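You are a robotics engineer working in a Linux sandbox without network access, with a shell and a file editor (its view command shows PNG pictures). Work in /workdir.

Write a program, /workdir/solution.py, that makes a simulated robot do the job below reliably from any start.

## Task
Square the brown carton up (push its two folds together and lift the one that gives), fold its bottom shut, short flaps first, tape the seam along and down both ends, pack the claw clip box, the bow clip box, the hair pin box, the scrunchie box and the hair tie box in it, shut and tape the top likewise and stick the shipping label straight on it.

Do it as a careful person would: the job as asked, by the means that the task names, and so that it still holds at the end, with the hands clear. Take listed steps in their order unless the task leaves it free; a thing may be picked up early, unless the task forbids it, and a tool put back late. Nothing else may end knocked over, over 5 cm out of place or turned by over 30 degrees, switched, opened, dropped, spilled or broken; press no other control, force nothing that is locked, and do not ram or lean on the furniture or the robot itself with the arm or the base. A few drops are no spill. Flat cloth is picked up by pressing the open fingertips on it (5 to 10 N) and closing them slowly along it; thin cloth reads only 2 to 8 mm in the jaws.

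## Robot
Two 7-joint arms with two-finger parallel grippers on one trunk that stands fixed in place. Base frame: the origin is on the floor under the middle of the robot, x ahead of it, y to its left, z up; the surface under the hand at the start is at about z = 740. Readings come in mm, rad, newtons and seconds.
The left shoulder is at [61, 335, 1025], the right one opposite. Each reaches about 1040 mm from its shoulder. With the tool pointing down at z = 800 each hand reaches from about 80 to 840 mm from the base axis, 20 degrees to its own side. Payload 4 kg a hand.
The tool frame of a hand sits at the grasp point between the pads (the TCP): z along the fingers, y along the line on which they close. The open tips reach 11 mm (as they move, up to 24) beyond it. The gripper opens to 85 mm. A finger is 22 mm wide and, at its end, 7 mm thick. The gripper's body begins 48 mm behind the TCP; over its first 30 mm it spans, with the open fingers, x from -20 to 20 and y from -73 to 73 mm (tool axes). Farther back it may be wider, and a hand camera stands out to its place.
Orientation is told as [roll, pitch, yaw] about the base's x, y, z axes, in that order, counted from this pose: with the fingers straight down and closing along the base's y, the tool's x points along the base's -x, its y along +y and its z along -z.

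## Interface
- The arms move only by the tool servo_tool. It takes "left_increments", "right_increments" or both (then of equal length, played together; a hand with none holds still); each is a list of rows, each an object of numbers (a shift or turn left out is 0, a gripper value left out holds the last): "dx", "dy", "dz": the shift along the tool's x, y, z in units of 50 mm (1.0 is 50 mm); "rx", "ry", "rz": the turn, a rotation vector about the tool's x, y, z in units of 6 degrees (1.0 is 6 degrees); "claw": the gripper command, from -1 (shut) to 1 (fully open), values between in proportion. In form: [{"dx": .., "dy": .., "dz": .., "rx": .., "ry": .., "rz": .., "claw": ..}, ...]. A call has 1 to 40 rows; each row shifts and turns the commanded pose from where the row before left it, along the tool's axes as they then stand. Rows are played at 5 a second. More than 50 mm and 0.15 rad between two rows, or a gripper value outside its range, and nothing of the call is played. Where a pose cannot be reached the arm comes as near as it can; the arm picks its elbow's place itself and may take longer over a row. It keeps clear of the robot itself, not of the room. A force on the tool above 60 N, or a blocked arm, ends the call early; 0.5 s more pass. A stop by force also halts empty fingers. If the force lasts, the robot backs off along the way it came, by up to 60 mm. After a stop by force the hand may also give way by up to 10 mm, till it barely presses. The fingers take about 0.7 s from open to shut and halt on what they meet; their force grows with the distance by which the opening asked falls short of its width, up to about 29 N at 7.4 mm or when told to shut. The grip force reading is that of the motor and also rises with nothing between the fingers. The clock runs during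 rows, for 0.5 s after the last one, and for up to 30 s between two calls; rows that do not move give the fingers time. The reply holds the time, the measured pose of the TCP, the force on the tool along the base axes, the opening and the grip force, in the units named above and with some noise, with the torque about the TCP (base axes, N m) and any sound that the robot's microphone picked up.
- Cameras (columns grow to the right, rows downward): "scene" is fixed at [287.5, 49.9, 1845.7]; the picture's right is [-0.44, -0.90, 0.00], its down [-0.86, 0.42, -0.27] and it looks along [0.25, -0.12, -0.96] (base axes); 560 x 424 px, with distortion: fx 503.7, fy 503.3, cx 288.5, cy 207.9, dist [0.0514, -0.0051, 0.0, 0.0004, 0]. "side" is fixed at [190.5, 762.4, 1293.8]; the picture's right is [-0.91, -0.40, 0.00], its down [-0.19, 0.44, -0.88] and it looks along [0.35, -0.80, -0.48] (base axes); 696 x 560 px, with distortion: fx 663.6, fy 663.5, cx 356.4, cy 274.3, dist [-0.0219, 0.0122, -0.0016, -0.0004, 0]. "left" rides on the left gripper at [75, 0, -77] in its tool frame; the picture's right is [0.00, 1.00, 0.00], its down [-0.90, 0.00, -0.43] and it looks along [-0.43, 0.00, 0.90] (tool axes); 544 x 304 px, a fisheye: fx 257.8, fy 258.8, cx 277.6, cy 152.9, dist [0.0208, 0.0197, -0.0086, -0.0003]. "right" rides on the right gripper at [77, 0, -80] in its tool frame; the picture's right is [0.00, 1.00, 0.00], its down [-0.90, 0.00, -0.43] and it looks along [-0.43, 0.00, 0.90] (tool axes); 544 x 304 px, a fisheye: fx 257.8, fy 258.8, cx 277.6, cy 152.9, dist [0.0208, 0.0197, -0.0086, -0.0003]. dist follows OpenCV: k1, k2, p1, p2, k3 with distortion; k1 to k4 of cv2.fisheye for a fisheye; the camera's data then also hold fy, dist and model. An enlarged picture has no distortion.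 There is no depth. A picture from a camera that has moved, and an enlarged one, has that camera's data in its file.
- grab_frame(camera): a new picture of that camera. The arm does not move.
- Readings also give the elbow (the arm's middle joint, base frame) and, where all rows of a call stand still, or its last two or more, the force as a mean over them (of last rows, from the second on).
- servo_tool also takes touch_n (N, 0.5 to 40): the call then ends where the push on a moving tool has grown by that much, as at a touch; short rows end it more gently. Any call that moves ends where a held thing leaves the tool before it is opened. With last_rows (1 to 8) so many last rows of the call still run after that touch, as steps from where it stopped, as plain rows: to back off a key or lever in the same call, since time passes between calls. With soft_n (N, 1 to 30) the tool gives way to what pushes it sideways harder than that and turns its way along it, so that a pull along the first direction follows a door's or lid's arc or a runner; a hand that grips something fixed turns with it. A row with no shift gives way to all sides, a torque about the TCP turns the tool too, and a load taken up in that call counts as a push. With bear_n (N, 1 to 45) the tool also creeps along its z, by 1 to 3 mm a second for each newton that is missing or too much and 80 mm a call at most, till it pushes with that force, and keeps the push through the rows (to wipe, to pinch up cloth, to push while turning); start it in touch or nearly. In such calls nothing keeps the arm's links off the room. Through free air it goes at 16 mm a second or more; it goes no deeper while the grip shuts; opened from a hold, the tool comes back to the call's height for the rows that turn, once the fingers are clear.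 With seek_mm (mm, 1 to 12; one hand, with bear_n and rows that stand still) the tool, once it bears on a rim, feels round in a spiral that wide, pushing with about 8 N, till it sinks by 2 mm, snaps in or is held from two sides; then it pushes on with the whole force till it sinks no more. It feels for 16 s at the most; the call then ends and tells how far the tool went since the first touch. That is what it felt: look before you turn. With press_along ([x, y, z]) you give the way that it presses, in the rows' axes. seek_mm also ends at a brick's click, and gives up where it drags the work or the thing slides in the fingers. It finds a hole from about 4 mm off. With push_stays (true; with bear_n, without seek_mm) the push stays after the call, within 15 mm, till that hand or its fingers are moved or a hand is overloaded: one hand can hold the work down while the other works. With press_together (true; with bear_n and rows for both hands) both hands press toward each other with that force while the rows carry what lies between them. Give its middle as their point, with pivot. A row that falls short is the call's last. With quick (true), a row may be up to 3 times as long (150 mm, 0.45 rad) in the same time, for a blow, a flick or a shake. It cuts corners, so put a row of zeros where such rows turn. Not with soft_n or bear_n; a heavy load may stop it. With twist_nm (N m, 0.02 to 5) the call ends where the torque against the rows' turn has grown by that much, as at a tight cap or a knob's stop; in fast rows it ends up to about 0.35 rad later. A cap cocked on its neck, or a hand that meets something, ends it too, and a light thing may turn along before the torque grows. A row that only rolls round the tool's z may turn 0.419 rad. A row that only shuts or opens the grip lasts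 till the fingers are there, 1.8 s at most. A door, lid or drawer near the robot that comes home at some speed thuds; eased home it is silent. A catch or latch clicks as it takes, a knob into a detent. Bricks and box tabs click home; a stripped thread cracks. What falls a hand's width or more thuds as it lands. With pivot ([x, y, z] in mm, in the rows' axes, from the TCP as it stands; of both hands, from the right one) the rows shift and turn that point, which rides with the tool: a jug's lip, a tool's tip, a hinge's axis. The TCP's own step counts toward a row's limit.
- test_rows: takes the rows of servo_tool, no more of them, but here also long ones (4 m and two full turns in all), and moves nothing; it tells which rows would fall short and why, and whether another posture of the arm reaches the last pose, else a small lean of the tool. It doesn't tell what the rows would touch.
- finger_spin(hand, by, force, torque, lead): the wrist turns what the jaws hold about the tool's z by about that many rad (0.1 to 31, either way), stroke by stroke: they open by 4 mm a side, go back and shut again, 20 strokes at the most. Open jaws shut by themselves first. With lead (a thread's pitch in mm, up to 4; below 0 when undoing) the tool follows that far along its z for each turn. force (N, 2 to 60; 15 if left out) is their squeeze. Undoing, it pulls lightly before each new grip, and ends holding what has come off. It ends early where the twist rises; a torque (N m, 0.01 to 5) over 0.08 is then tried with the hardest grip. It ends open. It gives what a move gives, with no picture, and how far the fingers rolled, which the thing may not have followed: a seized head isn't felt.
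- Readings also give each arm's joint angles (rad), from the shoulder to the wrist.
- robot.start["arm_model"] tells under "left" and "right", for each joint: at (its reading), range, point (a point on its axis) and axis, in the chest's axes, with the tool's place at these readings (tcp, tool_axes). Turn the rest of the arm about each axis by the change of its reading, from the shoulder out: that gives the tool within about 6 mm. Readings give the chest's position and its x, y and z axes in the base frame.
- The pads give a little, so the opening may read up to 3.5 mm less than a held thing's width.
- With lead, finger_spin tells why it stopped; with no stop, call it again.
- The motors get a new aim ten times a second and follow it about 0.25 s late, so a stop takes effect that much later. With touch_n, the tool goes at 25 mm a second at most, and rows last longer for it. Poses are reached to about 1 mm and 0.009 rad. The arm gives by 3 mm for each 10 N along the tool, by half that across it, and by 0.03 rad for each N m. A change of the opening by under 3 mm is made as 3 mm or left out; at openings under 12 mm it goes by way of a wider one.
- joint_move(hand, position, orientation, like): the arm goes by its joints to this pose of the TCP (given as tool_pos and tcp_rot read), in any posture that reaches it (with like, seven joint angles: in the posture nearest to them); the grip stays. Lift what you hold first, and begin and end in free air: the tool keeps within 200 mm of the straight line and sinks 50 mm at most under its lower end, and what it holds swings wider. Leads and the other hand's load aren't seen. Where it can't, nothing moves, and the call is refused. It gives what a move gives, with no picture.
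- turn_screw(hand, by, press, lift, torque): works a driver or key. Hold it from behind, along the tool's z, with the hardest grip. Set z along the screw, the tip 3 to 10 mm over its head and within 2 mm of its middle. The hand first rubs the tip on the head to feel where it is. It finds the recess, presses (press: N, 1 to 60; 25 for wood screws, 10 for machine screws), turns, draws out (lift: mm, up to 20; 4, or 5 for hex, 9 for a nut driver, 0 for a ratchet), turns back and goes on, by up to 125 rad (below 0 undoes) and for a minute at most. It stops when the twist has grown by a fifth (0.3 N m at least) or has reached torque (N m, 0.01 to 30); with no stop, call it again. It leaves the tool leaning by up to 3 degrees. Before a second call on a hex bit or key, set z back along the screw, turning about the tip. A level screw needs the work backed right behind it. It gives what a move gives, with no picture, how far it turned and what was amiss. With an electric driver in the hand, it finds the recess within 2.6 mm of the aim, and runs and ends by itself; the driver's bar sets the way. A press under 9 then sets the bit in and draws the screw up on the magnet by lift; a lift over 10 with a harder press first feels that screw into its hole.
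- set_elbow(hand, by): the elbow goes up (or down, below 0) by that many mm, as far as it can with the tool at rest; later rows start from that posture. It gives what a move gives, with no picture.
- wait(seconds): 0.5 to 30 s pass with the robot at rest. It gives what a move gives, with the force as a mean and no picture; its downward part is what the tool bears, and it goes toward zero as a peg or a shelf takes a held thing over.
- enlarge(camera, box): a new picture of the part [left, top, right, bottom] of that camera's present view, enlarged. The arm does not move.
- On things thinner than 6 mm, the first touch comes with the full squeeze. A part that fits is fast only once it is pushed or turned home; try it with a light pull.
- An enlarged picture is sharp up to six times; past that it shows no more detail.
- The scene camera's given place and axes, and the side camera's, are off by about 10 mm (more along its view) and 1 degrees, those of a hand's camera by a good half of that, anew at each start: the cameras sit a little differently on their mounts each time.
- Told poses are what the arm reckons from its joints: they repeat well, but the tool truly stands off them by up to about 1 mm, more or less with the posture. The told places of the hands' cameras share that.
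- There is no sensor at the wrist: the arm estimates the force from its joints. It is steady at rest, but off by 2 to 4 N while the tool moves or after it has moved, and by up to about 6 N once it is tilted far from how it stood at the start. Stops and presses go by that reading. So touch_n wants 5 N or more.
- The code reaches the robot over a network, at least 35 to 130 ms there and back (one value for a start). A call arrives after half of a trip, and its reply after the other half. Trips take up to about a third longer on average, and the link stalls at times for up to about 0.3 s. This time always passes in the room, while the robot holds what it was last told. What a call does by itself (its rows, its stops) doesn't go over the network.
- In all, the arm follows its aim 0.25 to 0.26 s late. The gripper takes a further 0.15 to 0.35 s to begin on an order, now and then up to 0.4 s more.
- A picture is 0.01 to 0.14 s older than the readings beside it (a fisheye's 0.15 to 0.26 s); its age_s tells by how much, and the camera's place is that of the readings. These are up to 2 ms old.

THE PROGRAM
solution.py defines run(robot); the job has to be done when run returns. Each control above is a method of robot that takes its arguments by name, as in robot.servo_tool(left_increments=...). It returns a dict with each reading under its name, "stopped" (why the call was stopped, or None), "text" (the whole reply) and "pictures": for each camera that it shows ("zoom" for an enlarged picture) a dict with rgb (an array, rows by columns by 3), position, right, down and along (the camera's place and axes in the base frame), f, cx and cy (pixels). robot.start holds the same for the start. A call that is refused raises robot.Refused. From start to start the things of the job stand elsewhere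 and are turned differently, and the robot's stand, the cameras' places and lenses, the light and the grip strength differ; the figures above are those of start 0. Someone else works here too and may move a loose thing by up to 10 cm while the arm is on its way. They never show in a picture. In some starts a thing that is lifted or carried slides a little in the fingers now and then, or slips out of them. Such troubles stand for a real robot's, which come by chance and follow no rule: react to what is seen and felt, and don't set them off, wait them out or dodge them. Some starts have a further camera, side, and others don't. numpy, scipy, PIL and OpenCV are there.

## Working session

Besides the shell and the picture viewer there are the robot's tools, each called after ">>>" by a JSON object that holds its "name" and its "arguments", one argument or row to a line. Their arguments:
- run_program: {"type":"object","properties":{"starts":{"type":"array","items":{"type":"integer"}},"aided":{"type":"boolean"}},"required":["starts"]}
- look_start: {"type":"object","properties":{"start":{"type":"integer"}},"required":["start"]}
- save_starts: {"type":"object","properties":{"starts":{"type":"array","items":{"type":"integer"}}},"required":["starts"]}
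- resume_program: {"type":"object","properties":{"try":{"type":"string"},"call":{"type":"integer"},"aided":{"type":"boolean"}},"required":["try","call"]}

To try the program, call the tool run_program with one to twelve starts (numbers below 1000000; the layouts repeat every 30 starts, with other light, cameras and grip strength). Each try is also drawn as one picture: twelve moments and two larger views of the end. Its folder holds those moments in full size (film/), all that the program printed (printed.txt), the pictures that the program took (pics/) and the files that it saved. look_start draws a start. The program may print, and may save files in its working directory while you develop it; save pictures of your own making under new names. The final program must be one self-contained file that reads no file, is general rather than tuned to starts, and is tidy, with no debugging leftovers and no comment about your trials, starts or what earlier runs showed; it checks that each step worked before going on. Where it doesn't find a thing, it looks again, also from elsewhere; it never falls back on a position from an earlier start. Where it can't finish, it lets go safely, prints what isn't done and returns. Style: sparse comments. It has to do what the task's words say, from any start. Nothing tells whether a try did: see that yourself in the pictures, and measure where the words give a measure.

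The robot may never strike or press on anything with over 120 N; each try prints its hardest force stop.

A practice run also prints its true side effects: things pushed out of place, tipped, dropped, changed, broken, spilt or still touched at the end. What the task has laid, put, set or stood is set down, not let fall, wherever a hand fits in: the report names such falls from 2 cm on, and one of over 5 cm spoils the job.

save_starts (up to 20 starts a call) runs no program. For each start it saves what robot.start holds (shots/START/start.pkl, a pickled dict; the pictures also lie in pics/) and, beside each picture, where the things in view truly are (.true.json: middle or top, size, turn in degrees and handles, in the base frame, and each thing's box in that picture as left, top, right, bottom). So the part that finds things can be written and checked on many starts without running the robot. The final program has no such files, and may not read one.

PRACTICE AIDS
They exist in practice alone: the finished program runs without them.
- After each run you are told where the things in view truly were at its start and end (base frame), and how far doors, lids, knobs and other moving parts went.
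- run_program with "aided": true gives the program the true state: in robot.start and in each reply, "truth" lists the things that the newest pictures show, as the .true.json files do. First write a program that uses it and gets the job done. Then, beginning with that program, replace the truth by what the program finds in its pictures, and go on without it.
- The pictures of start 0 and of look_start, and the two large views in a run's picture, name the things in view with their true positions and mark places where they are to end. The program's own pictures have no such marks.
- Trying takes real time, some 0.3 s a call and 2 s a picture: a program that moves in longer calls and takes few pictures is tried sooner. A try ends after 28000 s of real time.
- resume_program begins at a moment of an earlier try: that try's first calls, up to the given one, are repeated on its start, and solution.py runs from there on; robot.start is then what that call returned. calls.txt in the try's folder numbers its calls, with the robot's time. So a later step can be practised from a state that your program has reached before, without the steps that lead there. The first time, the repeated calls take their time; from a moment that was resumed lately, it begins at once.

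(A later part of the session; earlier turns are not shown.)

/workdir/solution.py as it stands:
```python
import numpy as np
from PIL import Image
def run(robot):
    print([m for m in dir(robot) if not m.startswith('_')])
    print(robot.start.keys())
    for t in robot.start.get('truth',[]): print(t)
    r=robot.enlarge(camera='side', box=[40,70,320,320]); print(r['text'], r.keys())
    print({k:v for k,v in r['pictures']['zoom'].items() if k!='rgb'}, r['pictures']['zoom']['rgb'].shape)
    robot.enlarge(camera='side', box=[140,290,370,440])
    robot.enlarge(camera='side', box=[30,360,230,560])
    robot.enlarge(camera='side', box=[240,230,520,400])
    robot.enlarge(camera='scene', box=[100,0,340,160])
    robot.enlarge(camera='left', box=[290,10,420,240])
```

>>> {"name": "run_program", "arguments": {
  "starts": [0],
  "aided": true
}}

```text
start 0: the program ran to its end; ended at 0 s after 6 calls; force stops 0; side effects: none; picture: runs/003_start0/film.png
truly, at the start (base frame, mm): brown carton middle [535.0, -16.0, 742.0], turned -103.0 degrees; claw clip box middle [573.0, -518.0, 761.0], turned 158.0 degrees; brown carton inside top [496.0, -7.0, 818.0], turned -103.0 degrees; bow clip box middle [484.0, -477.0, 757.0], turned 153.0 degrees; hair pin box middle [604.0, -458.0, 754.0], turned 154.0 degrees; scrunchie box middle [520.0, -380.0, 761.0], turned 160.0 degrees; hair tie box middle [628.0, -398.0, 758.0], turned 157.0 degrees; shipping label middle [596.0, 381.0, 815.0], turned -107.0 degrees; white order tray middle [556.0, -439.0, 747.0], turned 156.0 degrees; brown carton left wall middle [542.0, 14.0, 748.0], turned to 2.0 degrees (shut 90.0, open 0.0); brown carton left bottom flap middle [464.0, 32.0, 748.0], turned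 to 0.0 degrees (shut 90.0, open 0.0); blue tape gun middle [596.0, 210.0, 769.0], turned -3.0 degrees; brown carton left top flap middle [619.0, -5.0, 748.0], turned to 0.0 degrees (shut 90.0, open 0.0); brown carton front bottom flap middle [453.0, 4.0, 742.0], turned to 0.0 degrees (shut 90.0, open 0.0); brown carton front top flap middle [616.0, -35.0, 742.0], turned to 0.0 degrees (shut 90.0, open 0.0); brown carton right top flap middle [572.0, -209.0, 744.0], turned to -0.0 degrees (shut 90.0, open 0.0)
truly, at the end (base frame, mm): brown carton middle [535.0, -16.0, 742.0], turned -103.0 degrees; claw clip box middle [573.0, -518.0, 761.0], turned 158.0 degrees; brown carton inside top [496.0, -7.0, 818.0], turned -103.0 degrees; bow clip box middle [484.0, -477.0, 757.0], turned 153.0 degrees; hair pin box middle [604.0, -458.0, 754.0], turned 154.0 degrees; scrunchie box middle [520.0, -380.0, 761.0], turned 160.0 degrees; hair tie box middle [628.0, -398.0, 758.0], turned 157.0 degrees; shipping label middle [596.0, 381.0, 815.0], turned -107.0 degrees; white order tray middle [556.0, -439.0, 747.0], turned 156.0 degrees; brown carton left wall middle [542.0, 14.0, 748.0], turned to 2.0 degrees (shut 90.0, open 0.0); brown carton left bottom flap middle [464.0, 32.0, 748.0], turned to 0.0 degrees (shut 90.0, open 0.0); blue tape gun middle [596.0, 210.0, 769.0], turned -3.0 degrees; brown carton left top flap middle [619.0, -5.0, 748.0], turned to 0.0 degrees (shut 90.0, open 0.0); brown carton front bottom flap middle [453.0, 4.0, 742.0], turned to 0.0 degrees (shut 90.0, open 0.0); brown carton front top flap middle [616.0, -35.0, 742.0], turned to 0.0 degrees (shut 90.0, open 0.0); brown carton right top flap middle [572.0, -209.0, 744.0], turned to -0.0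 degrees (shut 90.0, open 0.0)
truly, parts that move: brown carton left wall turns from 90 (shut) to 0 (open) degrees: 2 at the start, 2 to 2 on the way, 2 at the end; brown carton left bottom flap turns from 90 (shut) to 0 (open) degrees: 0 at the start, 0 to 0 on the way, 0 at the end; brown carton left top flap turns from 90 (shut) to 0 (open) degrees: 0 at the start, 0 to 0 on the way, 0 at the end; brown carton front bottom flap turns from 90 (shut) to 0 (open) degrees: 0 at the start, 0 to 0 on the way, 0 at the end; brown carton front top flap turns from 90 (shut) to 0 (open) degrees: 0 at the start, 0 to 0 on the way, 0 at the end; brown carton right top flap turns from 90 (shut) to 0 (open) degrees: -0 at the start, -0 to -0 on the way, -0 at the end
t': 0, 'foot_top_z': [744.0, 764.0]}
{'name': 'scrunchie box', 'centre': [520.0, -380.0, 761.0], 'size': [54.0, 54.0, 34.0], 'yaw': 160.0, 'tilt': 0, 'foot_top_z': [744.0, 778.0]}
{'name': 'hair tie box', 'centre': [628.0, -398.0, 758.0], 'size': [75.0, 40.0, 28.0], 'yaw': 157.0, 'tilt': 0, 'foot_top_z': [744.0, 772.0]}
{'name': 'shipping label', 'centre': [596.0, 381.0, 815.0], 'size': [70.0, 100.0, 0.0], 'yaw': -107.0, 'tilt': 0, 'foot_top_z': [813.0, 816.0]}
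{'name': 'white order tray', 'centre': [556.0, -439.0, 747.0], 'size': [215.0, 205.0, 14.0], 'yaw': 156.0, 'tilt': 0, 'foot_top_z': [740.0, 754.0]}
{'name': 'brown carton left wall', 'centre': [542.0, 14.0, 748.0], 'moves': 'turns', 'axis': [-0.97, 0.23, 0.0], 'pivot': [525.0, -59.0, 749.0], 'now': 2.0, 'shut_open': [90.0, 0.0]}
{'name': 'brown carton left bottom flap', 'centre': [464.0, 32.0, 748.0], 'handles': [[429.0, 15.0, 749.0]], 'moves': 'turns', 'axis': [-0.23, -0.97, 0.03], 'pivot': [501.0, 23.0, 748.0], 'now': 0.0, 'shut_open': [90.0, 0.0]}
{'name': 'blue tape gun', 'centre': [596.0, 210.0, 769.0], 'size': [307.0, 125.0, 58.0], 'yaw': -3.0, 'tilt': 0, 'foot_top_z': [740.0, 798.0], 'handles': [[501.0, 197.0, 769.0]]}
{'name': 'brown carton left top flap', 'centre': [619.0, -5.0, 748.0], 'handles': [[648.0, -11.0, 748.0]], 'moves': 'turns', 'axis': [0.23, 0.97, -0.03], 'pivot': [582.0, 4.0, 748.0], 'now': 0.0, 'shut_open': [90.0, 0.0]}
{'name': 'brown carton front bottom flap', 'centre': [453.0, 4.0, 742.0], 'handles': [[432.0, 43.0, 742.0]], 'moves': 'turns', 'axis': [0.23, 0.97, 0.0], 'pivot': [490.0, -5.0, 742.0], 'now': 0.0, 'shut_open': [90.0, 0.0]}
{'name': 'brown carton front top flap', 'centre': [616.0, -35.0, 742.0], 'handles': [[645.0, -42.0, 742.0]], 'moves': 'turns', 'axis': [-0.23, -0.97, 0.0], 'pivot': [579.0, -26.0, 742.0], 'now': 0.0, 'shut_open': [90.0, 0.0]}
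{'name': 'brown carton right top flap', 'centre': [572.0, -209.0, 744.0], 'handles': [[600.0, -216.0, 744.0]], 'moves': 'turns', 'axis': [-0.23, -0.97, 0.03], 'pivot': [534.0, -200.0, 744.0], 'now': -0.0, 'shut_open': [90.0, 0.0]}
2.24 times; it has an f, cx and cy of its own dict_keys(['stopped', 'text', '2.24 times; it has an f, cx and cy of its own', 'truth', 'pictures'])
{'position': array([ 190.5,  762.4, 1293.8]), 'right': array([-0.9149, -0.4038,  0.    ]), 'down': array([-0.1931,  0.4375, -0.8783]), 'along': array([ 0.3546, -0.8035, -0.4782]), 'f': 1485.3, 'cx': 744.3, 'cy': 458.6, 'age_s': 0.092} (562, 696, 3)
```

```bash
cd /workdir; ls -R runs/003_start0; head -c 1500 runs/003_start0/printed.txt; cat runs/003_start0/calls.txt
```

```text
runs/003_start0:
calls.txt
film
film.png
pics
printed.txt
solution.py

runs/003_start0/film:
00_0s.png
01_0s.png
02_0s.png
03_0s.png
04_0s.png
05_0s.png
06_0s.png
07_0s.png
08_0s.png
09_0s.png
10_0s.png
11_0s.png

runs/003_start0/pics:
000_left.json
000_left.png
000_right.json
000_right.png
000_scene.json
000_scene.png
000_side.json
000_side.png
001_zoom.json
001_zoom.png
002_zoom.json
002_zoom.png
003_zoom.json
003_zoom.png
004_zoom.json
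004_zoom.png
005_zoom.json
005_zoom.png
006_zoom.json
006_zoom.png
['Refused', 'start']
dict_keys(['stopped', 'text', 't', 'left_tool_pos', 'left_tcp_rot', 'left_wrist_force', 'left_ft_torque', 'left_finger_gap', 'left_grip_force', 'left_joint angles', 'left_elbow', 'right_tool_pos', 'right_tcp_rot', 'right_wrist_force', 'right_ft_torque', 'right_finger_gap', 'right_grip_force', 'right_joint angles', 'right_elbow', 'chest position', 'chest axes', 'truth', 'pictures', 'arm_model'])
{'name': 'brown carton', 'centre': [535.0, -16.0, 742.0], 'size': [210.0, 91.0, 4.0], 'yaw': -103.0, 'tilt': 0, 'foot_top_z': [740.0, 743.0]}
{'name': 'claw clip box', 'centre': [573.0, -518.0, 761.0], 'size': [85.0, 46.0, 34.0], 'yaw': 158.0, 'tilt': 0, 'foot_top_z': [744.0, 778.0]}
{'name': 'brown carton inside', 'top': [496.0, -7.0, 818.0], 'size': [198.0, 138.0], 'yaw': -103.0}
{'name': 'bow clip box', 'centre': [484.0, -477.0, 757.0], 'size': [80.0, 50.0, 26.0], 'yaw': 153.0, 'tilt': 0, 'foot_top_z': [744.0, 770.0]}
{'name': 'hair pin box', 'centre': [604.0, -458.0, 754.0], 'size': [70.0, 36.0, 20.0], 'yaw': 154.0, 'tilt': 0, 'foot_top_z': [744.0, 764.0]}
{'name': 'scrunchie box', 'centre': [520.0, -380.0, 761.0], 'size': [54.0, 54.0, 34.0], 'yaw': 160.0, 'tilt': 0, 'foot_top_z': [744.0, 778.0]}
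{'name': 'hair tie box', 'centre': [628.0, -398.0, 758.0], 'size': [75.0, 40.0, 28.0], 'yaw': 157.0, 'tilt': 0, 'foot_top_z': [744.0, 772.0]}
{'name': 'shipping label', 'centre': [596.0, 381.0, 815.0], 'size': [70.0, 100.0, 0.0], 'yaw': -107.0, 'tilt': 0, 'foot_top_z':1 0.1 s enlarge
2 0.1 s enlarge
3 0.2 s enlarge
4 0.2 s enlarge
5 0.3 s enlarge
6 0.3 s enlarge
```

View /workdir/runs/003_start0/pics/001_zoom.png

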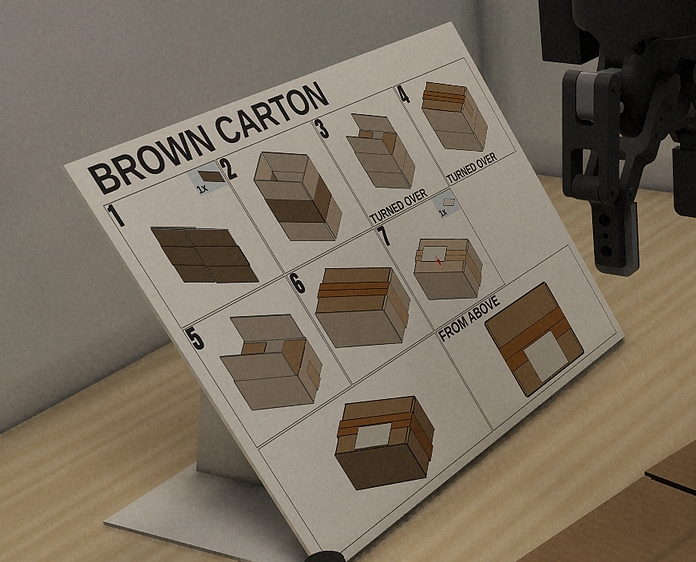

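View /workdir/runs/003_start0/pics/002_zoom.png

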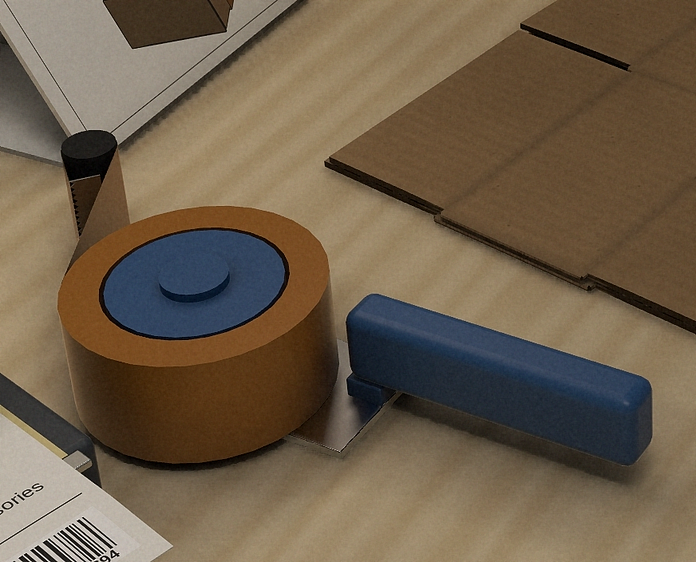

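View /workdir/runs/003_start0/pics/003_zoom.png

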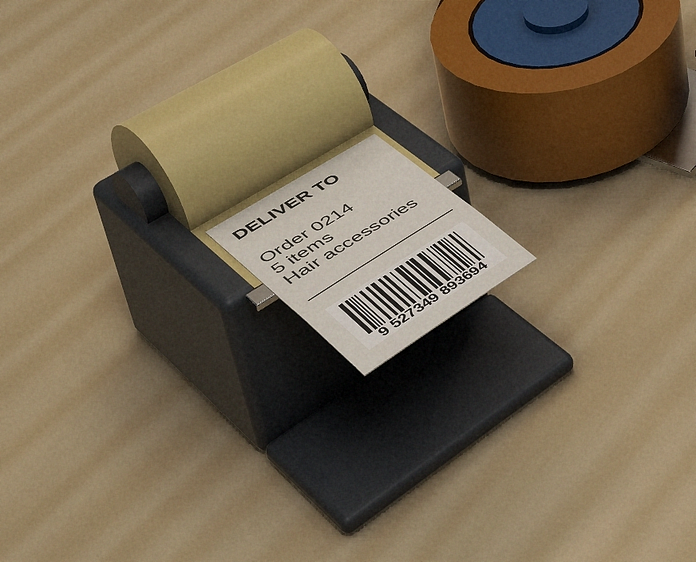

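View /workdir/runs/003_start0/pics/004_zoom.png

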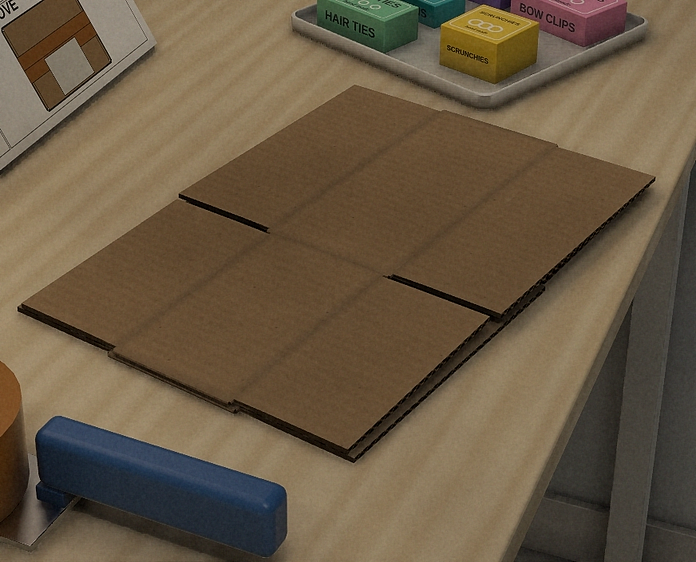

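View /workdir/runs/003_start0/pics/005_zoom.png

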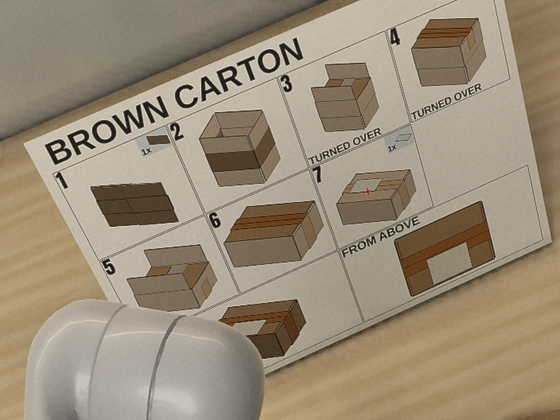

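View /workdir/runs/003_start0/pics/006_zoom.png

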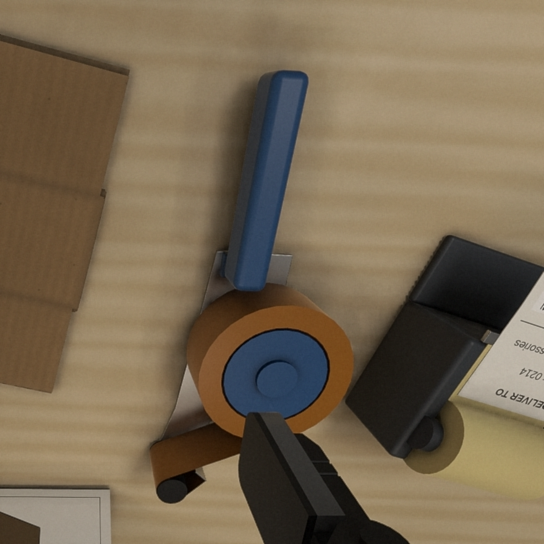

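View /workdir/runs/003_start0/film.png

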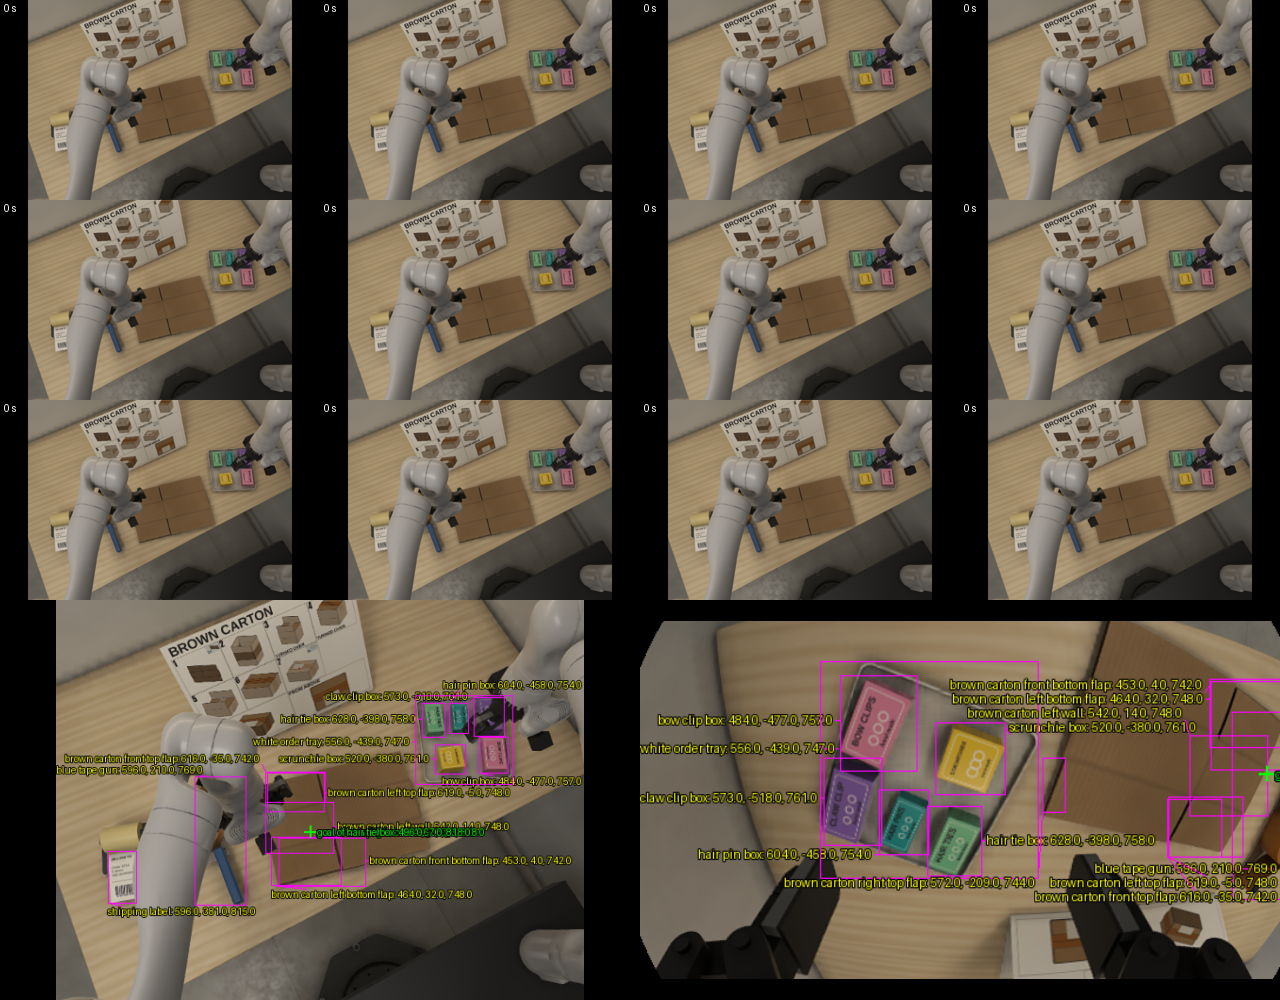

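```bash
cd /workdir; mkdir -p tmp; python3 - <<'E'
import pickle, numpy as np, cv2
ims=[];ims2=[]
for i in range(30):
    s=pickle.load(open(f'shots/{i}/start.pkl','rb'))
    p=s['pictures']
    print(i,{c:(p[c]['rgb'].shape[:2],p[c]['model'],round(p[c]['f'])) for c in p},p['scene']['position'],s['left_tool_pos'],s['right_tool_pos'],s['chest position'])
    a=cv2.resize(p['scene']['rgb'],(400,300),interpolation=cv2.INTER_AREA); cv2.putText(a,str(i),(5,20),0,.7,(255,255,0),2); ims.append(a)
for k in range(2):
    g=np.vstack([np.hstack(ims[k*15+r*4:k*15+r*4+4]) if r<3 else np.hstack(ims[k*15+12:k*15+15]+[ims[0]*0]) for r in range(4)])
    cv2.imwrite(f'tmp/all{k}.png',g[:,:,::-1])
E
```

```text
0 {'scene': ((424, 560), 'radial', 504), 'right': ((304, 544), 'fisheye', 258), 'left': ((304, 544), 'fisheye', 258), 'side': ((560, 696), 'radial', 664)} [ 287.5   49.9 1845.7] [537.4, 80.9, 1013.5] [490.0, -390.3, 994.5] [0.2, -0.1, 1024.9]
1 {'scene': ((424, 560), 'radial', 504), 'right': ((304, 544), 'fisheye', 258), 'left': ((304, 544), 'fisheye', 258), 'side': ((560, 696), 'radial', 744)} [ 469.1  -57.7 1885.2] [543.2, -8.1, 1074.1] [484.5, -438.3, 1040.9] [-0.1, 0.1, 1024.9]
2 {'scene': ((424, 560), 'radial', 544), 'right': ((304, 544), 'fisheye', 258), 'left': ((304, 544), 'fisheye', 258), 'side': ((560, 696), 'radial', 744)} [ 1.5000e+00 -1.9000e+01  1.8087e+03] [375.7, 20.2, 1031.4] [521.4, -552.4, 1017.7] [-0.2, 0.2, 1024.7]
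3 {'scene': ((424, 560), 'radial', 543), 'right': ((304, 544), 'fisheye', 258), 'left': ((304, 544), 'fisheye', 258), 'side': ((560, 696), 'radial', 744)} [  98.9  -29.5 1792.5] [457.6, 45.7, 1006.6] [474.0, -468.5, 1050.6] [-0.1, 0.1, 1024.9]
4 {'scene': ((424, 560), 'radial', 361), 'right': ((304, 544), 'fisheye', 258), 'left': ((304, 544), 'fisheye', 258), 'side': ((560, 696), 'radial', 744)} [ 576.1 -256.  1893.2] [538.9, 71.0, 1073.6] [515.0, -347.4, 1022.2] [0.2, -0.0, 1024.7]
5 {'scene': ((424, 560), 'radial', 572), 'right': ((304, 544), 'fisheye', 258), 'left': ((304, 544), 'fisheye', 258), 'side': ((560, 696), 'radial', 744)} [  55.  -263.1 2090.9] [534.4, 98.0, 996.5] [460.6, -288.6, 1026.6] [-0.0, 0.1, 1024.8]
6 {'scene': ((424, 560), 'radial', 354), 'right': ((304, 544), 'fisheye', 258), 'left': ((304, 544), 'fisheye', 258), 'side': ((560, 696), 'radial', 744)} [ 451.7 -235.8 1878.8] [374.6, 35.9, 1022.8] [522.7, -541.4, 995.0] [0.0, -0.1, 1024.8]
7 {'scene': ((424, 560), 'radial', 509), 'right': ((304, 544), 'fisheye', 258), 'left': ((304, 544), 'fisheye', 258), 'side': ((560, 696), 'radial', 744)} [ 228.6  -12.4 1854.3] [455.9, 61.1, 1016.9] [546.5, -360.9, 987.3] [0.0, 0.1, 1024.6]
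8 {'scene': ((424, 560), 'radial', 517), 'right': ((304, 544), 'fisheye', 258), 'left': ((304, 544), 'fisheye', 258), 'side': ((560, 696), 'radial', 698)} [ 645.2   70.1 1813.1] [440.3, 131.8, 1077.2] [486.4, -241.7, 989.9] [0.1, 0.1, 1024.9]
9 {'scene': ((424, 560), 'radial', 538), 'right': ((304, 544), 'fisheye', 258), 'left': ((304, 544), 'fisheye', 258), 'side': ((560, 696), 'radial', 722)} [ 152.5   27.8 1855.6] [527.3, 131.5, 999.7] [520.0, -350.4, 1012.4] [-0.1, -0.1, 1024.7]
10 {'scene': ((424, 560), 'radial', 508), 'right': ((304, 544), 'fisheye', 258), 'left': ((304, 544), 'fisheye', 258), 'side': ((560, 696), 'radial', 744)} [ 162.7 -128.2 1842.5] [531.6, 113.7, 1009.3] [470.7, -271.6, 1034.7] [0.1, 0.1, 1024.9]
11 {'scene': ((424, 560), 'radial', 456), 'right': ((304, 544), 'fisheye', 258), 'left': ((304, 544), 'fisheye', 258), 'side': ((560, 696), 'radial', 622)} [ 361.3  126.7 1868.2] [489.6, 235.4, 979.6] [468.6, -275.1, 1065.8] [-0.2, -0.1, 1024.9]
12 {'scene': ((424, 560), 'radial', 506), 'right': ((304, 544), 'fisheye', 258), 'left': ((304, 544), 'fisheye', 258), 'side': ((560, 696), 'radial', 744)} [ 264.  -257.4 1829.6] [376.1, -8.2, 1080.7] [424.7, -460.8, 1074.8] [0.0, 0.2, 1025.0]
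13 {'scene': ((424, 560), 'radial', 572), 'right': ((304, 544), 'fisheye', 258), 'left': ((304, 544), 'fisheye', 258), 'side': ((560, 696), 'radial', 744)} [  84.2   94.  1841.3] [531.2, 110.2, 1023.9] [503.8, -373.7, 1008.2] [-0.1, -0.0, 1024.8]
14 {'scene': ((424, 560), 'radial', 426), 'right': ((304, 544), 'fisheye', 258), 'left': ((304, 544), 'fisheye', 258), 'side': ((560, 696), 'radial', 744)} [ 742.  -139.7 1882.3] [529.4, 121.8, 993.8] [462.1, -286.1, 1066.3] [-0.0, -0.1, 1024.8]
15 {'scene': ((424, 560), 'radial', 531), 'right': ((304, 544), 'fisheye', 258), 'left': ((304, 544), 'fisheye', 258), 'side': ((560, 696), 'radial', 656)} [ 649.2 -304.2 1831.9] [453.0, -77.6, 1067.5] [475.5, -583.2, 1014.9] [0.1, -0.1, 1024.8]
16 {'scene': ((424, 560), 'radial', 572), 'right': ((304, 544), 'fisheye', 258), 'left': ((304, 544), 'fisheye', 258), 'side': ((560, 696), 'radial', 729)} [ 113.2 -110.9 2155.3] [438.3, 138.5, 1057.5] [471.4, -270.6, 1052.3] [0.1, -0.0, 1024.8]
17 {'scene': ((424, 560), 'radial', 471), 'right': ((304, 544), 'fisheye', 258), 'left': ((304, 544), 'fisheye', 258), 'side': ((560, 696), 'radial', 744)} [ 730.6  -53.6 1850.3] [459.0, 23.4, 977.9] [448.3, -306.6, 1075.8] [-0.0, -0.1, 1024.8]
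18 {'scene': ((424, 560), 'radial', 385), 'right': ((304, 544), 'fisheye', 258), 'left': ((304, 544), 'fisheye', 258), 'side': ((560, 696), 'radial', 741)} [ 525.5 -164.4 1843. ] [519.5, 159.7, 1008.2] [455.1, -297.3, 1055.7] [0.1, -0.1, 1024.7]
19 {'scene': ((424, 560), 'radial', 458), 'right': ((304, 544), 'fisheye', 258), 'left': ((304, 544), 'fisheye', 258), 'side': ((560, 696), 'radial', 744)} [ 741.9 -118.4 1884.8] [458.9, 25.8, 989.5] [482.7, -401.2, 1037.9] [-0.1, 0.0, 1024.7]
20 {'scene': ((424, 560), 'radial', 373), 'right': ((304, 544), 'fisheye', 258), 'left': ((304, 544), 'fisheye', 258), 'side': ((560, 696), 'radial', 744)} [ 392.2  123.4 1828.9] [375.7, -14.1, 1010.1] [496.6, -442.0, 995.9] [0.0, 0.0, 1024.8]
21 {'scene': ((424, 560), 'radial', 530), 'right': ((304, 544), 'fisheye', 258), 'left': ((304, 544), 'fisheye', 258), 'side': ((560, 696), 'radial', 744)} [  60.6   32.6 1841.8] [542.3, 36.1, 1064.1] [482.4, -438.9, 1006.2] [-0.2, 0.0, 1024.7]
22 {'scene': ((424, 560), 'radial', 572), 'right': ((304, 544), 'fisheye', 258), 'left': ((304, 544), 'fisheye', 258), 'side': ((560, 696), 'radial', 744)} [  17.2 -150.2 2128.6] [375.9, 9.1, 1014.0] [439.6, -319.4, 1067.3] [-0.0, -0.1, 1024.7]
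23 {'scene': ((424, 560), 'radial', 520), 'right': ((304, 544), 'fisheye', 258), 'left': ((304, 544), 'fisheye', 258), 'side': ((560, 696), 'radial', 744)} [ 656.7   52.8 1893.5] [457.8, 33.9, 984.1] [538.4, -460.5, 978.2] [-0.2, -0.0, 1025.1]
24 {'scene': ((424, 560), 'radial', 572), 'right': ((304, 544), 'fisheye', 258), 'left': ((304, 544), 'fisheye', 258), 'side': ((560, 696), 'radial', 744)} [ 673.4 -157.1 2195.6] [514.2, 175.9, 1027.9] [416.8, -194.2, 1080.9] [0.0, 0.1, 1024.8]
25 {'scene': ((424, 560), 'radial', 507), 'right': ((304, 544), 'fisheye', 258), 'left': ((304, 544), 'fisheye', 258), 'side': ((560, 696), 'radial', 744)} [ 243.9  -52.2 1854.8] [542.6, 33.9, 1060.6] [462.1, -424.3, 1081.5] [0.0, 0.0, 1024.6]
26 {'scene': ((424, 560), 'radial', 375), 'right': ((304, 544), 'fisheye', 258), 'left': ((304, 544), 'fisheye', 258), 'side': ((560, 696), 'radial', 711)} [ 384.   228.5 1816.7] [376.1, -4.7, 1041.8] [543.4, -520.8, 980.9] [-0.1, 0.1, 1024.8]
27 {'scene': ((424, 560), 'radial', 572), 'right': ((304, 544), 'fisheye', 258), 'left': ((304, 544), 'fisheye', 258), 'side': ((560, 696), 'radial', 672)} [  -2.3 -355.9 2145.4] [375.7, -17.8, 996.5] [426.5, -546.1, 1086.4] [0.1, 0.2, 1025.0]
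28 {'scene': ((424, 560), 'radial', 572), 'right': ((304, 544), 'fisheye', 258), 'left': ((304, 544), 'fisheye', 258), 'side': ((560, 696), 'radial', 744)} [ 165.2 -295.  2120.2] [513.6, 177.3, 1005.0] [528.1, -290.4, 987.5] [-0.0, 0.0, 1024.6]
29 {'scene': ((424, 560), 'radial', 433), 'right': ((304, 544), 'fisheye', 258), 'left': ((304, 544), 'fisheye', 258), 'side': ((560, 696), 'radial', 729)} [ 298.1   17.5 1842.2] [450.7, 91.7, 1069.4] [448.4, -307.1, 1083.5] [-0.1, 0.2, 1024.8]
```

View /workdir/tmp/all0.png

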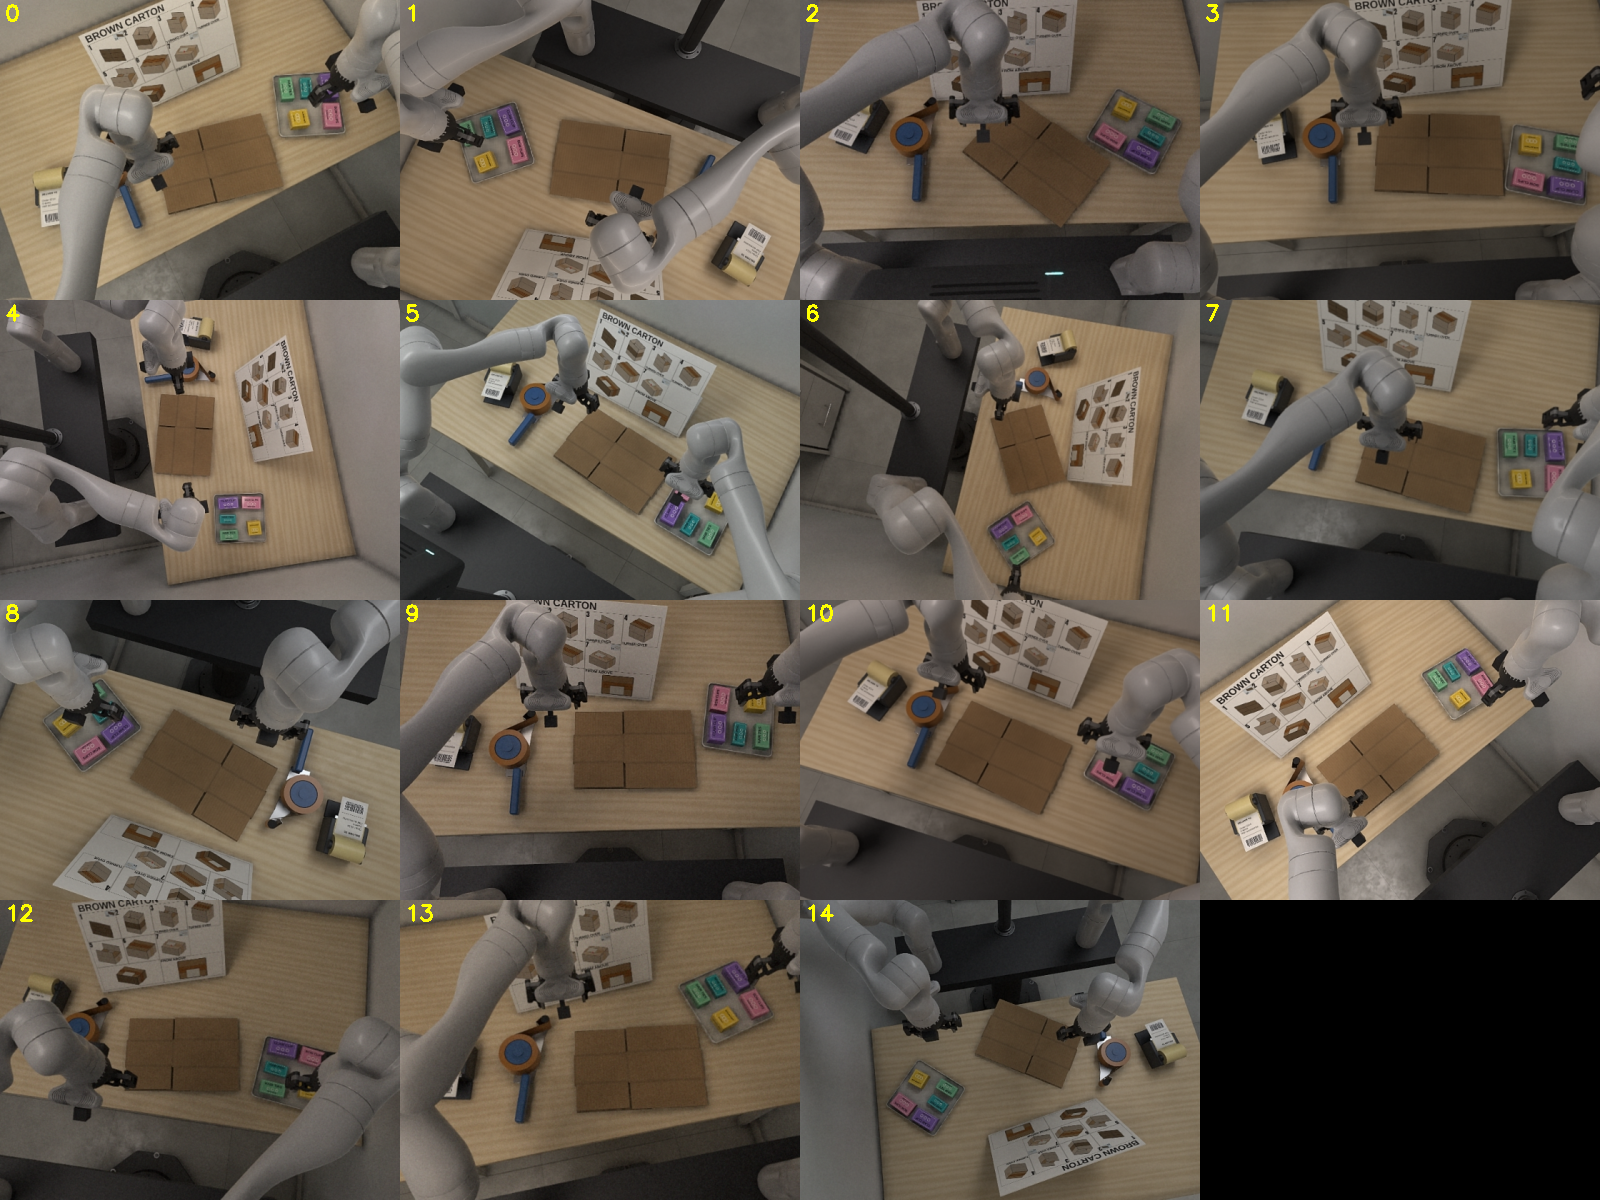

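View /workdir/tmp/all1.png

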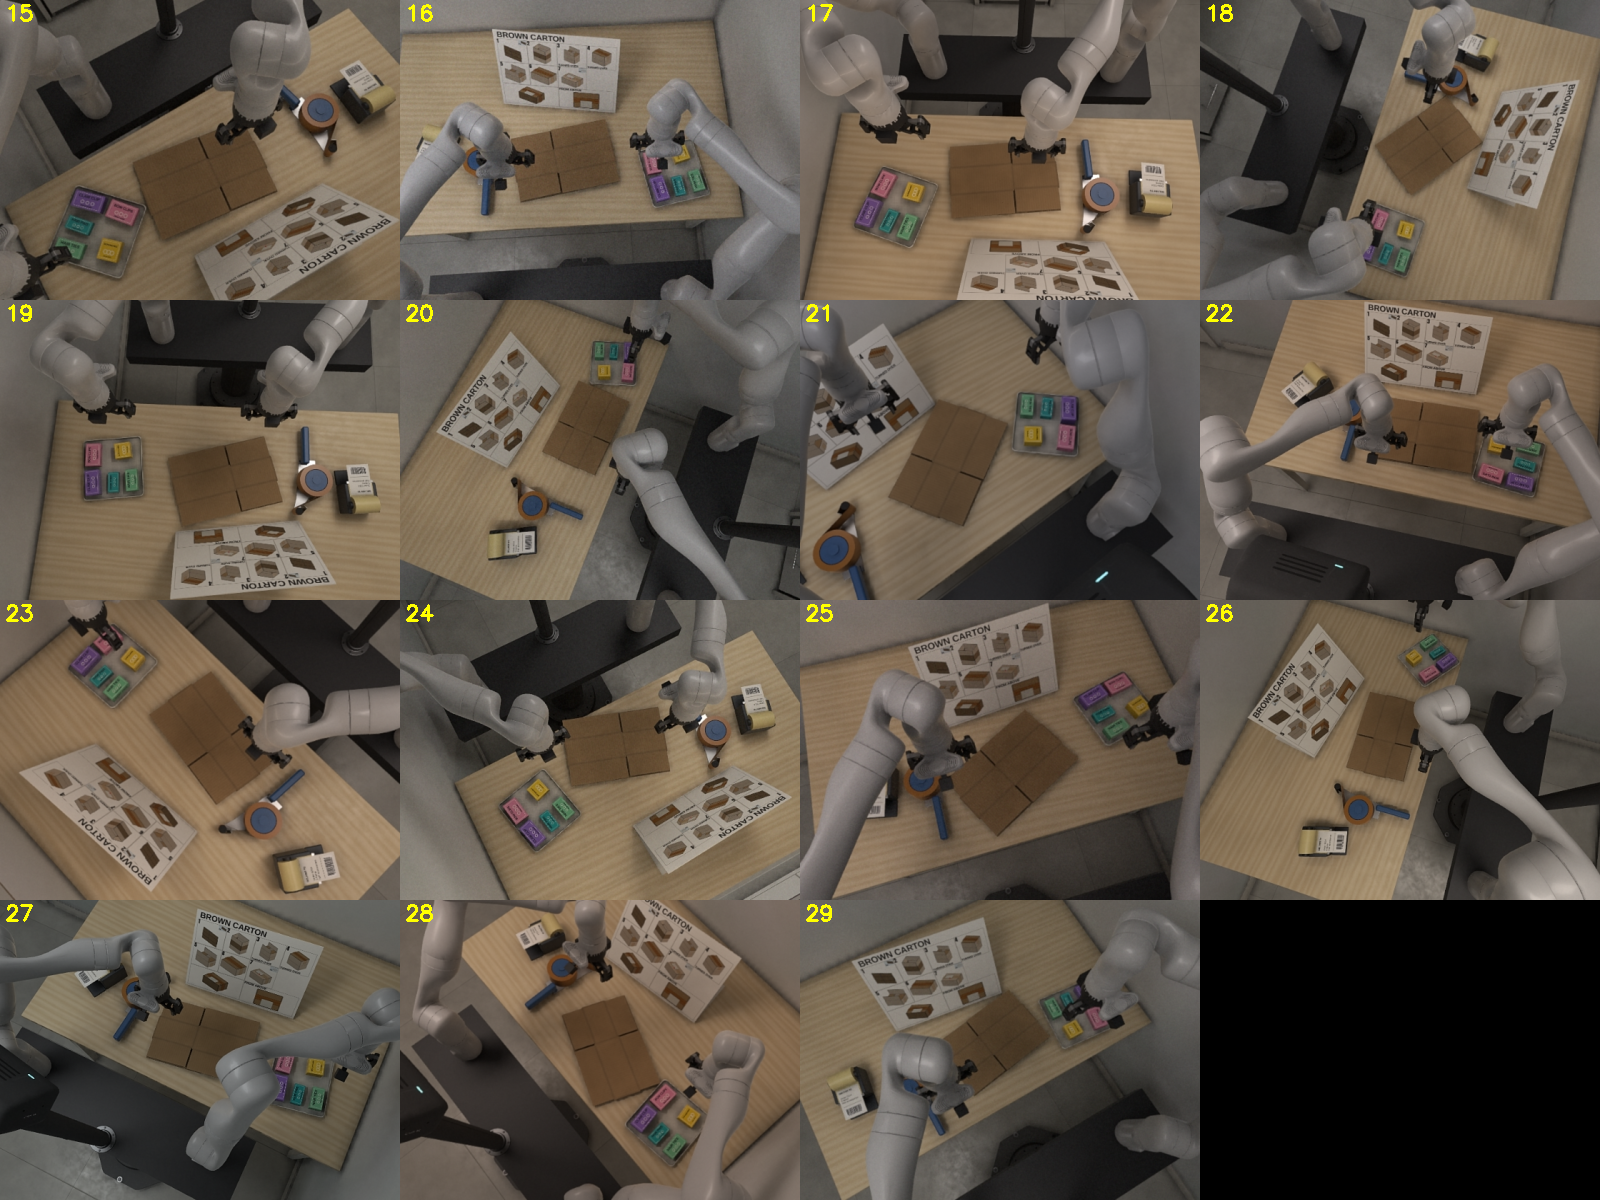

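```bash
cd /workdir; mkdir -p src exp; cat > src/base0.py <<'E'
import numpy as np, cv2, time, pickle
from scipy.spatial.transform import Rotation as Rot
np.set_printoptions(precision=1, suppress=True, linewidth=160)
R0 = np.diag([-1., 1., -1.])
D = np.pi/180
V = lambda *a: np.array(a, float)
X, Y, Z = np.eye(3)
def unit(v): return np.asarray(v, float)/np.linalg.norm(v)
def axr(axis, deg): return Rot.from_rotvec(unit(axis)*deg*D).as_matrix()
def from_rpy(r): return Rot.from_euler('xyz', r).as_matrix() @ R0
def to_rpy(R): return Rot.from_matrix(R @ R0.T).as_euler('xyz')
def down(yaw=0): return axr(Z, yaw) @ R0
def frame(z, x):
    z = unit(z); x = unit(x - z*(z@x)); return np.column_stack([x, np.cross(z, x), z])
SIDES = ('left', 'right')
class Bot:
    def __init__(s, robot):
        s.r = robot; s.last = robot.start; s.truth = {}; s.n = 0
        s.p = {}; s.R = {}; s.note(robot.start); s.sync()
    def note(s, r):
        if 'left_tool_pos' in r: s.last = r
        for t in r.get('truth', []): s.truth[t['name']] = t
        s.seen = [t['name'] for t in r.get('truth', [])]
        return r
    def pos(s, h): return V(*s.last[h+'_tool_pos'])
    def ori(s, h): return from_rpy(s.last[h+'_tcp_rot'])
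    def force(s, h): return V(*s.last[h+'_wrist_force'])
    def gap(s, h): return s.last[h+'_finger_gap']
    def sync(s, hands=SIDES):
        for h in hands: s.p[h] = s.pos(h); s.R[h] = s.ori(h)
    def line(s, h, p=None, R=None, step=40., turn=8., n=None, p0=None, R0_=None):
        p0 = s.p[h] if p0 is None else p0; Ra = s.R[h] if R0_ is None else R0_
        p = p0 if p is None else np.asarray(p, float); R = Ra if R is None else R
        w = Rot.from_matrix(Ra.T @ R).as_rotvec()
        n = n or max(1, int(np.ceil(max(np.linalg.norm(p-p0)/step, np.linalg.norm(w)/D/turn))))
        return [(p0+(p-p0)*k/n, Ra @ Rot.from_rotvec(w*k/n).as_matrix()) for k in range(1, n+1)]
    def rows(s, h, path):
        p, R = s.p[h], s.R[h]; out = []
        for w in path:
            d = R.T @ (w[0]-p)/50; r = Rot.from_matrix(R.T @ w[1]).as_rotvec()/D/6
            row = dict(zip(('dx','dy','dz','rx','ry','rz'), map(float, [*d, *r])))
            if len(w) > 2 and w[2] is not None: row['claw'] = float(np.clip(w[2]/42.5-1, -1, 1))
            out.append(row); p, R = w[0], w[1]
        return out
    def play(s, paths, **kw):
        n = max(map(len, paths.values()))
        paths = {h: list(p)+[p[-1][:2]]*(n-len(p)) for h, p in paths.items()}
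        for k in range(0, n, 40):
            part = {h: p[k:k+40] for h, p in paths.items()}
            r = s.note(s.r.servo_tool(**{h+'_increments': s.rows(h, p) for h, p in part.items()}, **kw))
            if r['stopped'] or 'bear_n' in kw or 'soft_n' in kw:
                s.sync(paths)
                if r['stopped']: print('   stopped:', r['stopped']); return r
            else:
                for h, p in part.items(): s.p[h], s.R[h] = p[-1][0].copy(), p[-1][1].copy()
        return r
    def go(s, h, p=None, R=None, gap=None, step=40., turn=8., **kw):
        return s.play({h: [(a, b, gap) for a, b in s.line(h, p, R, step, turn)]}, **kw)
    def go2(s, L, Rr, gaps=(None, None), step=40., turn=8., **kw):
        n = max(len(s.line(h, *t, step, turn)) for h, t in zip(SIDES, (L, Rr)))
        return s.play({h: [(a, b, g) for a, b in s.line(h, *t, n=n)] for h, t, g in zip(SIDES, (L, Rr), gaps)}, **kw)
    def grip(s, h, gap, n=3):
        return s.play({h: [(s.p[h], s.R[h], gap)]*n})
    def show(s, tag='', hands=SIDES):
        print(tag, 't=%.1f' % s.last['t'], *['%s p%s err%s F%s gap %.1f' % (h[0].upper(), s.pos(h), s.pos(h)-s.p[h], s.force(h), s.gap(h)) for h in hands])
    def grab(s, cam, name=None):
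        r = s.note(s.r.grab_frame(camera=cam)); p = r['pictures'][cam]
        if name: save(name, p)
        return p
    def zoom(s, cam, box, name=None):
        p = s.note(s.r.enlarge(camera=cam, box=[int(round(v)) for v in box]))['pictures']['zoom']
        if name: save(name, p)
        return p
def save(name, p):
    cv2.imwrite(name+'.png', p['rgb'][:, :, ::-1]); pickle.dump(p, open(name+'.pkl', 'wb'))
def project(c, P):
    P = np.asarray(P, float); d = P.reshape(-1, 3)-c['position']
    x, y, z = d @ c['right'], d @ c['down'], d @ c['along']
    k = c.get('dist')
    if c.get('model') == 'fisheye':
        r = np.hypot(x, y)+1e-9; t = np.arctan2(r, z)
        m = t*(1+k[0]*t**2+k[1]*t**4+k[2]*t**6+k[3]*t**8)/r; x, y = x*m, y*m
    else:
        x, y = x/z, y/z
        if k is not None:
            r2 = x*x+y*y; m = 1+k[0]*r2+k[1]*r2**2+k[4]*r2**3
            x, y = x*m+2*k[2]*x*y+k[3]*(r2+2*x*x), y*m+k[2]*(r2+2*y*y)+2*k[3]*x*y
    return np.stack([c['f']*x+c['cx'], c.get('fy', c['f'])*y+c['cy']], -1).reshape(P.shape[:-1]+(2,))
def rays(c, uv):
    uv = np.asarray(uv, float); q = uv.reshape(-1, 1, 2)
    K = np.array([[c['f'], 0, c['cx']], [0, c.get('fy', c['f']), c['cy']], [0, 0, 1]])
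    if c.get('model') == 'fisheye': n = cv2.fisheye.undistortPoints(q, K, np.asarray(c['dist'], float))
    else: n = cv2.undistortPoints(q, K, np.asarray(c.get('dist', np.zeros(5)), float))
    n = n.reshape(-1, 2); d = n[:, :1]*c['right']+n[:, 1:]*c['down']+c['along']
    return (d/np.linalg.norm(d, axis=1, keepdims=True)).reshape(uv.shape[:-1]+(3,))
def at_z(c, uv, z):
    d = rays(c, uv); return c['position']+d*((z-c['position'][2])/d[..., 2])[..., None]
CAM_P = V(76, 0, -78); CAM_A = unit(V(-0.43, 0, 0.903))
def look_pose(target, dirn, dist, xhint):
    """tool pose such that the camera looks at target along dirn"""
    a = unit(dirn); up = unit(xhint-a*(a@xhint))
    Rc = np.column_stack([up, np.cross(a, up), a]); Rt = np.column_stack([V(CAM_A[2], 0, -CAM_A[0]), Y, CAM_A])
    R = Rc @ Rt.T
    return target-a*dist-R @ CAM_P, R
def zoom_at(b, cam, P, rad, name=None):
    c = b.grab(cam); uv = project(c, P); d = np.linalg.norm(P-c['position']); r = rad/d*c['f']
    H, W = c['rgb'].shape[:2]
    box = [max(0, uv[0]-r), max(0, uv[1]-r*H/W), min(W, uv[0]+r), min(H, uv[1]+r*H/W)]
    return b.zoom(cam, box, name)
E
cat > mk.sh <<'E'
#!/bin/bash
cd /workdir; cat "$@" > solution.py; python3 -m py_compile solution.py
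E
chmod +x mk.sh
cat > mont.py <<'E'
import sys, cv2, numpy as np, glob, os
out=sys.argv[1]; cols=int(sys.argv[2]); W=int(sys.argv[3]); fs=sys.argv[4:]
ims=[]
for f in fs:
    a=cv2.imread(f); s=W/a.shape[1]; a=cv2.resize(a,None,fx=s,fy=s,interpolation=cv2.INTER_AREA if s<1 else cv2.INTER_CUBIC)
    a=a[:,:W]; a=np.pad(a,((0,0),(0,W-a.shape[1]),(0,0)))
    g=float(os.environ.get('G',0.75)); a=(255*(a/255.)**g).astype(np.uint8)
    cv2.putText(a,os.path.basename(f)[:-4],(4,14),0,.45,(0,255,255),1); ims.append(a)
rows=[]
for i in range(0,len(ims),cols):
    r=ims[i:i+cols]; H=max(a.shape[0] for a in r)
    r=[np.pad(a,((0,H-a.shape[0]),(0,0),(0,0))) for a in r]; r+= [r[0]*0]*(cols-len(r)); rows.append(np.hstack(r))
cv2.imwrite(out,np.vstack(rows))
E
cat > exp/e1.py <<'E'
def run(robot):
    b = Bot(robot)
    g = b.truth['blue tape gun']; print(g)
    tip = V(735, 165, 769)
    r = b.go('left', *look_pose(V(600,200,769), -Z, 330, -X)); print(r['text']); print(r['pictures'].keys()); b.show()
    b.grab('left', 'g0')
    b.go('left', V(600,200,1000), down(0))
    b.go('left', *look_pose(tip, -Z+0.2*X, 230, -X)); b.show()
    zoom_at(b, 'left', tip, 70, 'g1')
    b.go('left', *look_pose(tip, -Z-0.9*Y, 260, Y-X*0.3)); b.show()
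    zoom_at(b, 'left', tip, 70, 'g2')
    b.go('left', V(600,200,1000), down(0))
    b.go('left', *look_pose(tip, -Z+1.0*Y+0.5*X, 260, -Y-X)); b.show()
    zoom_at(b, 'left', tip, 70, 'g3')
    b.go('left', V(500,300,1050), down(0))
    zoom_at(b, 'scene', V(830,-50,873), 240, 'leaf')
E
./mk.sh src/base0.py exp/e1.py
```

```text
(no output)
```

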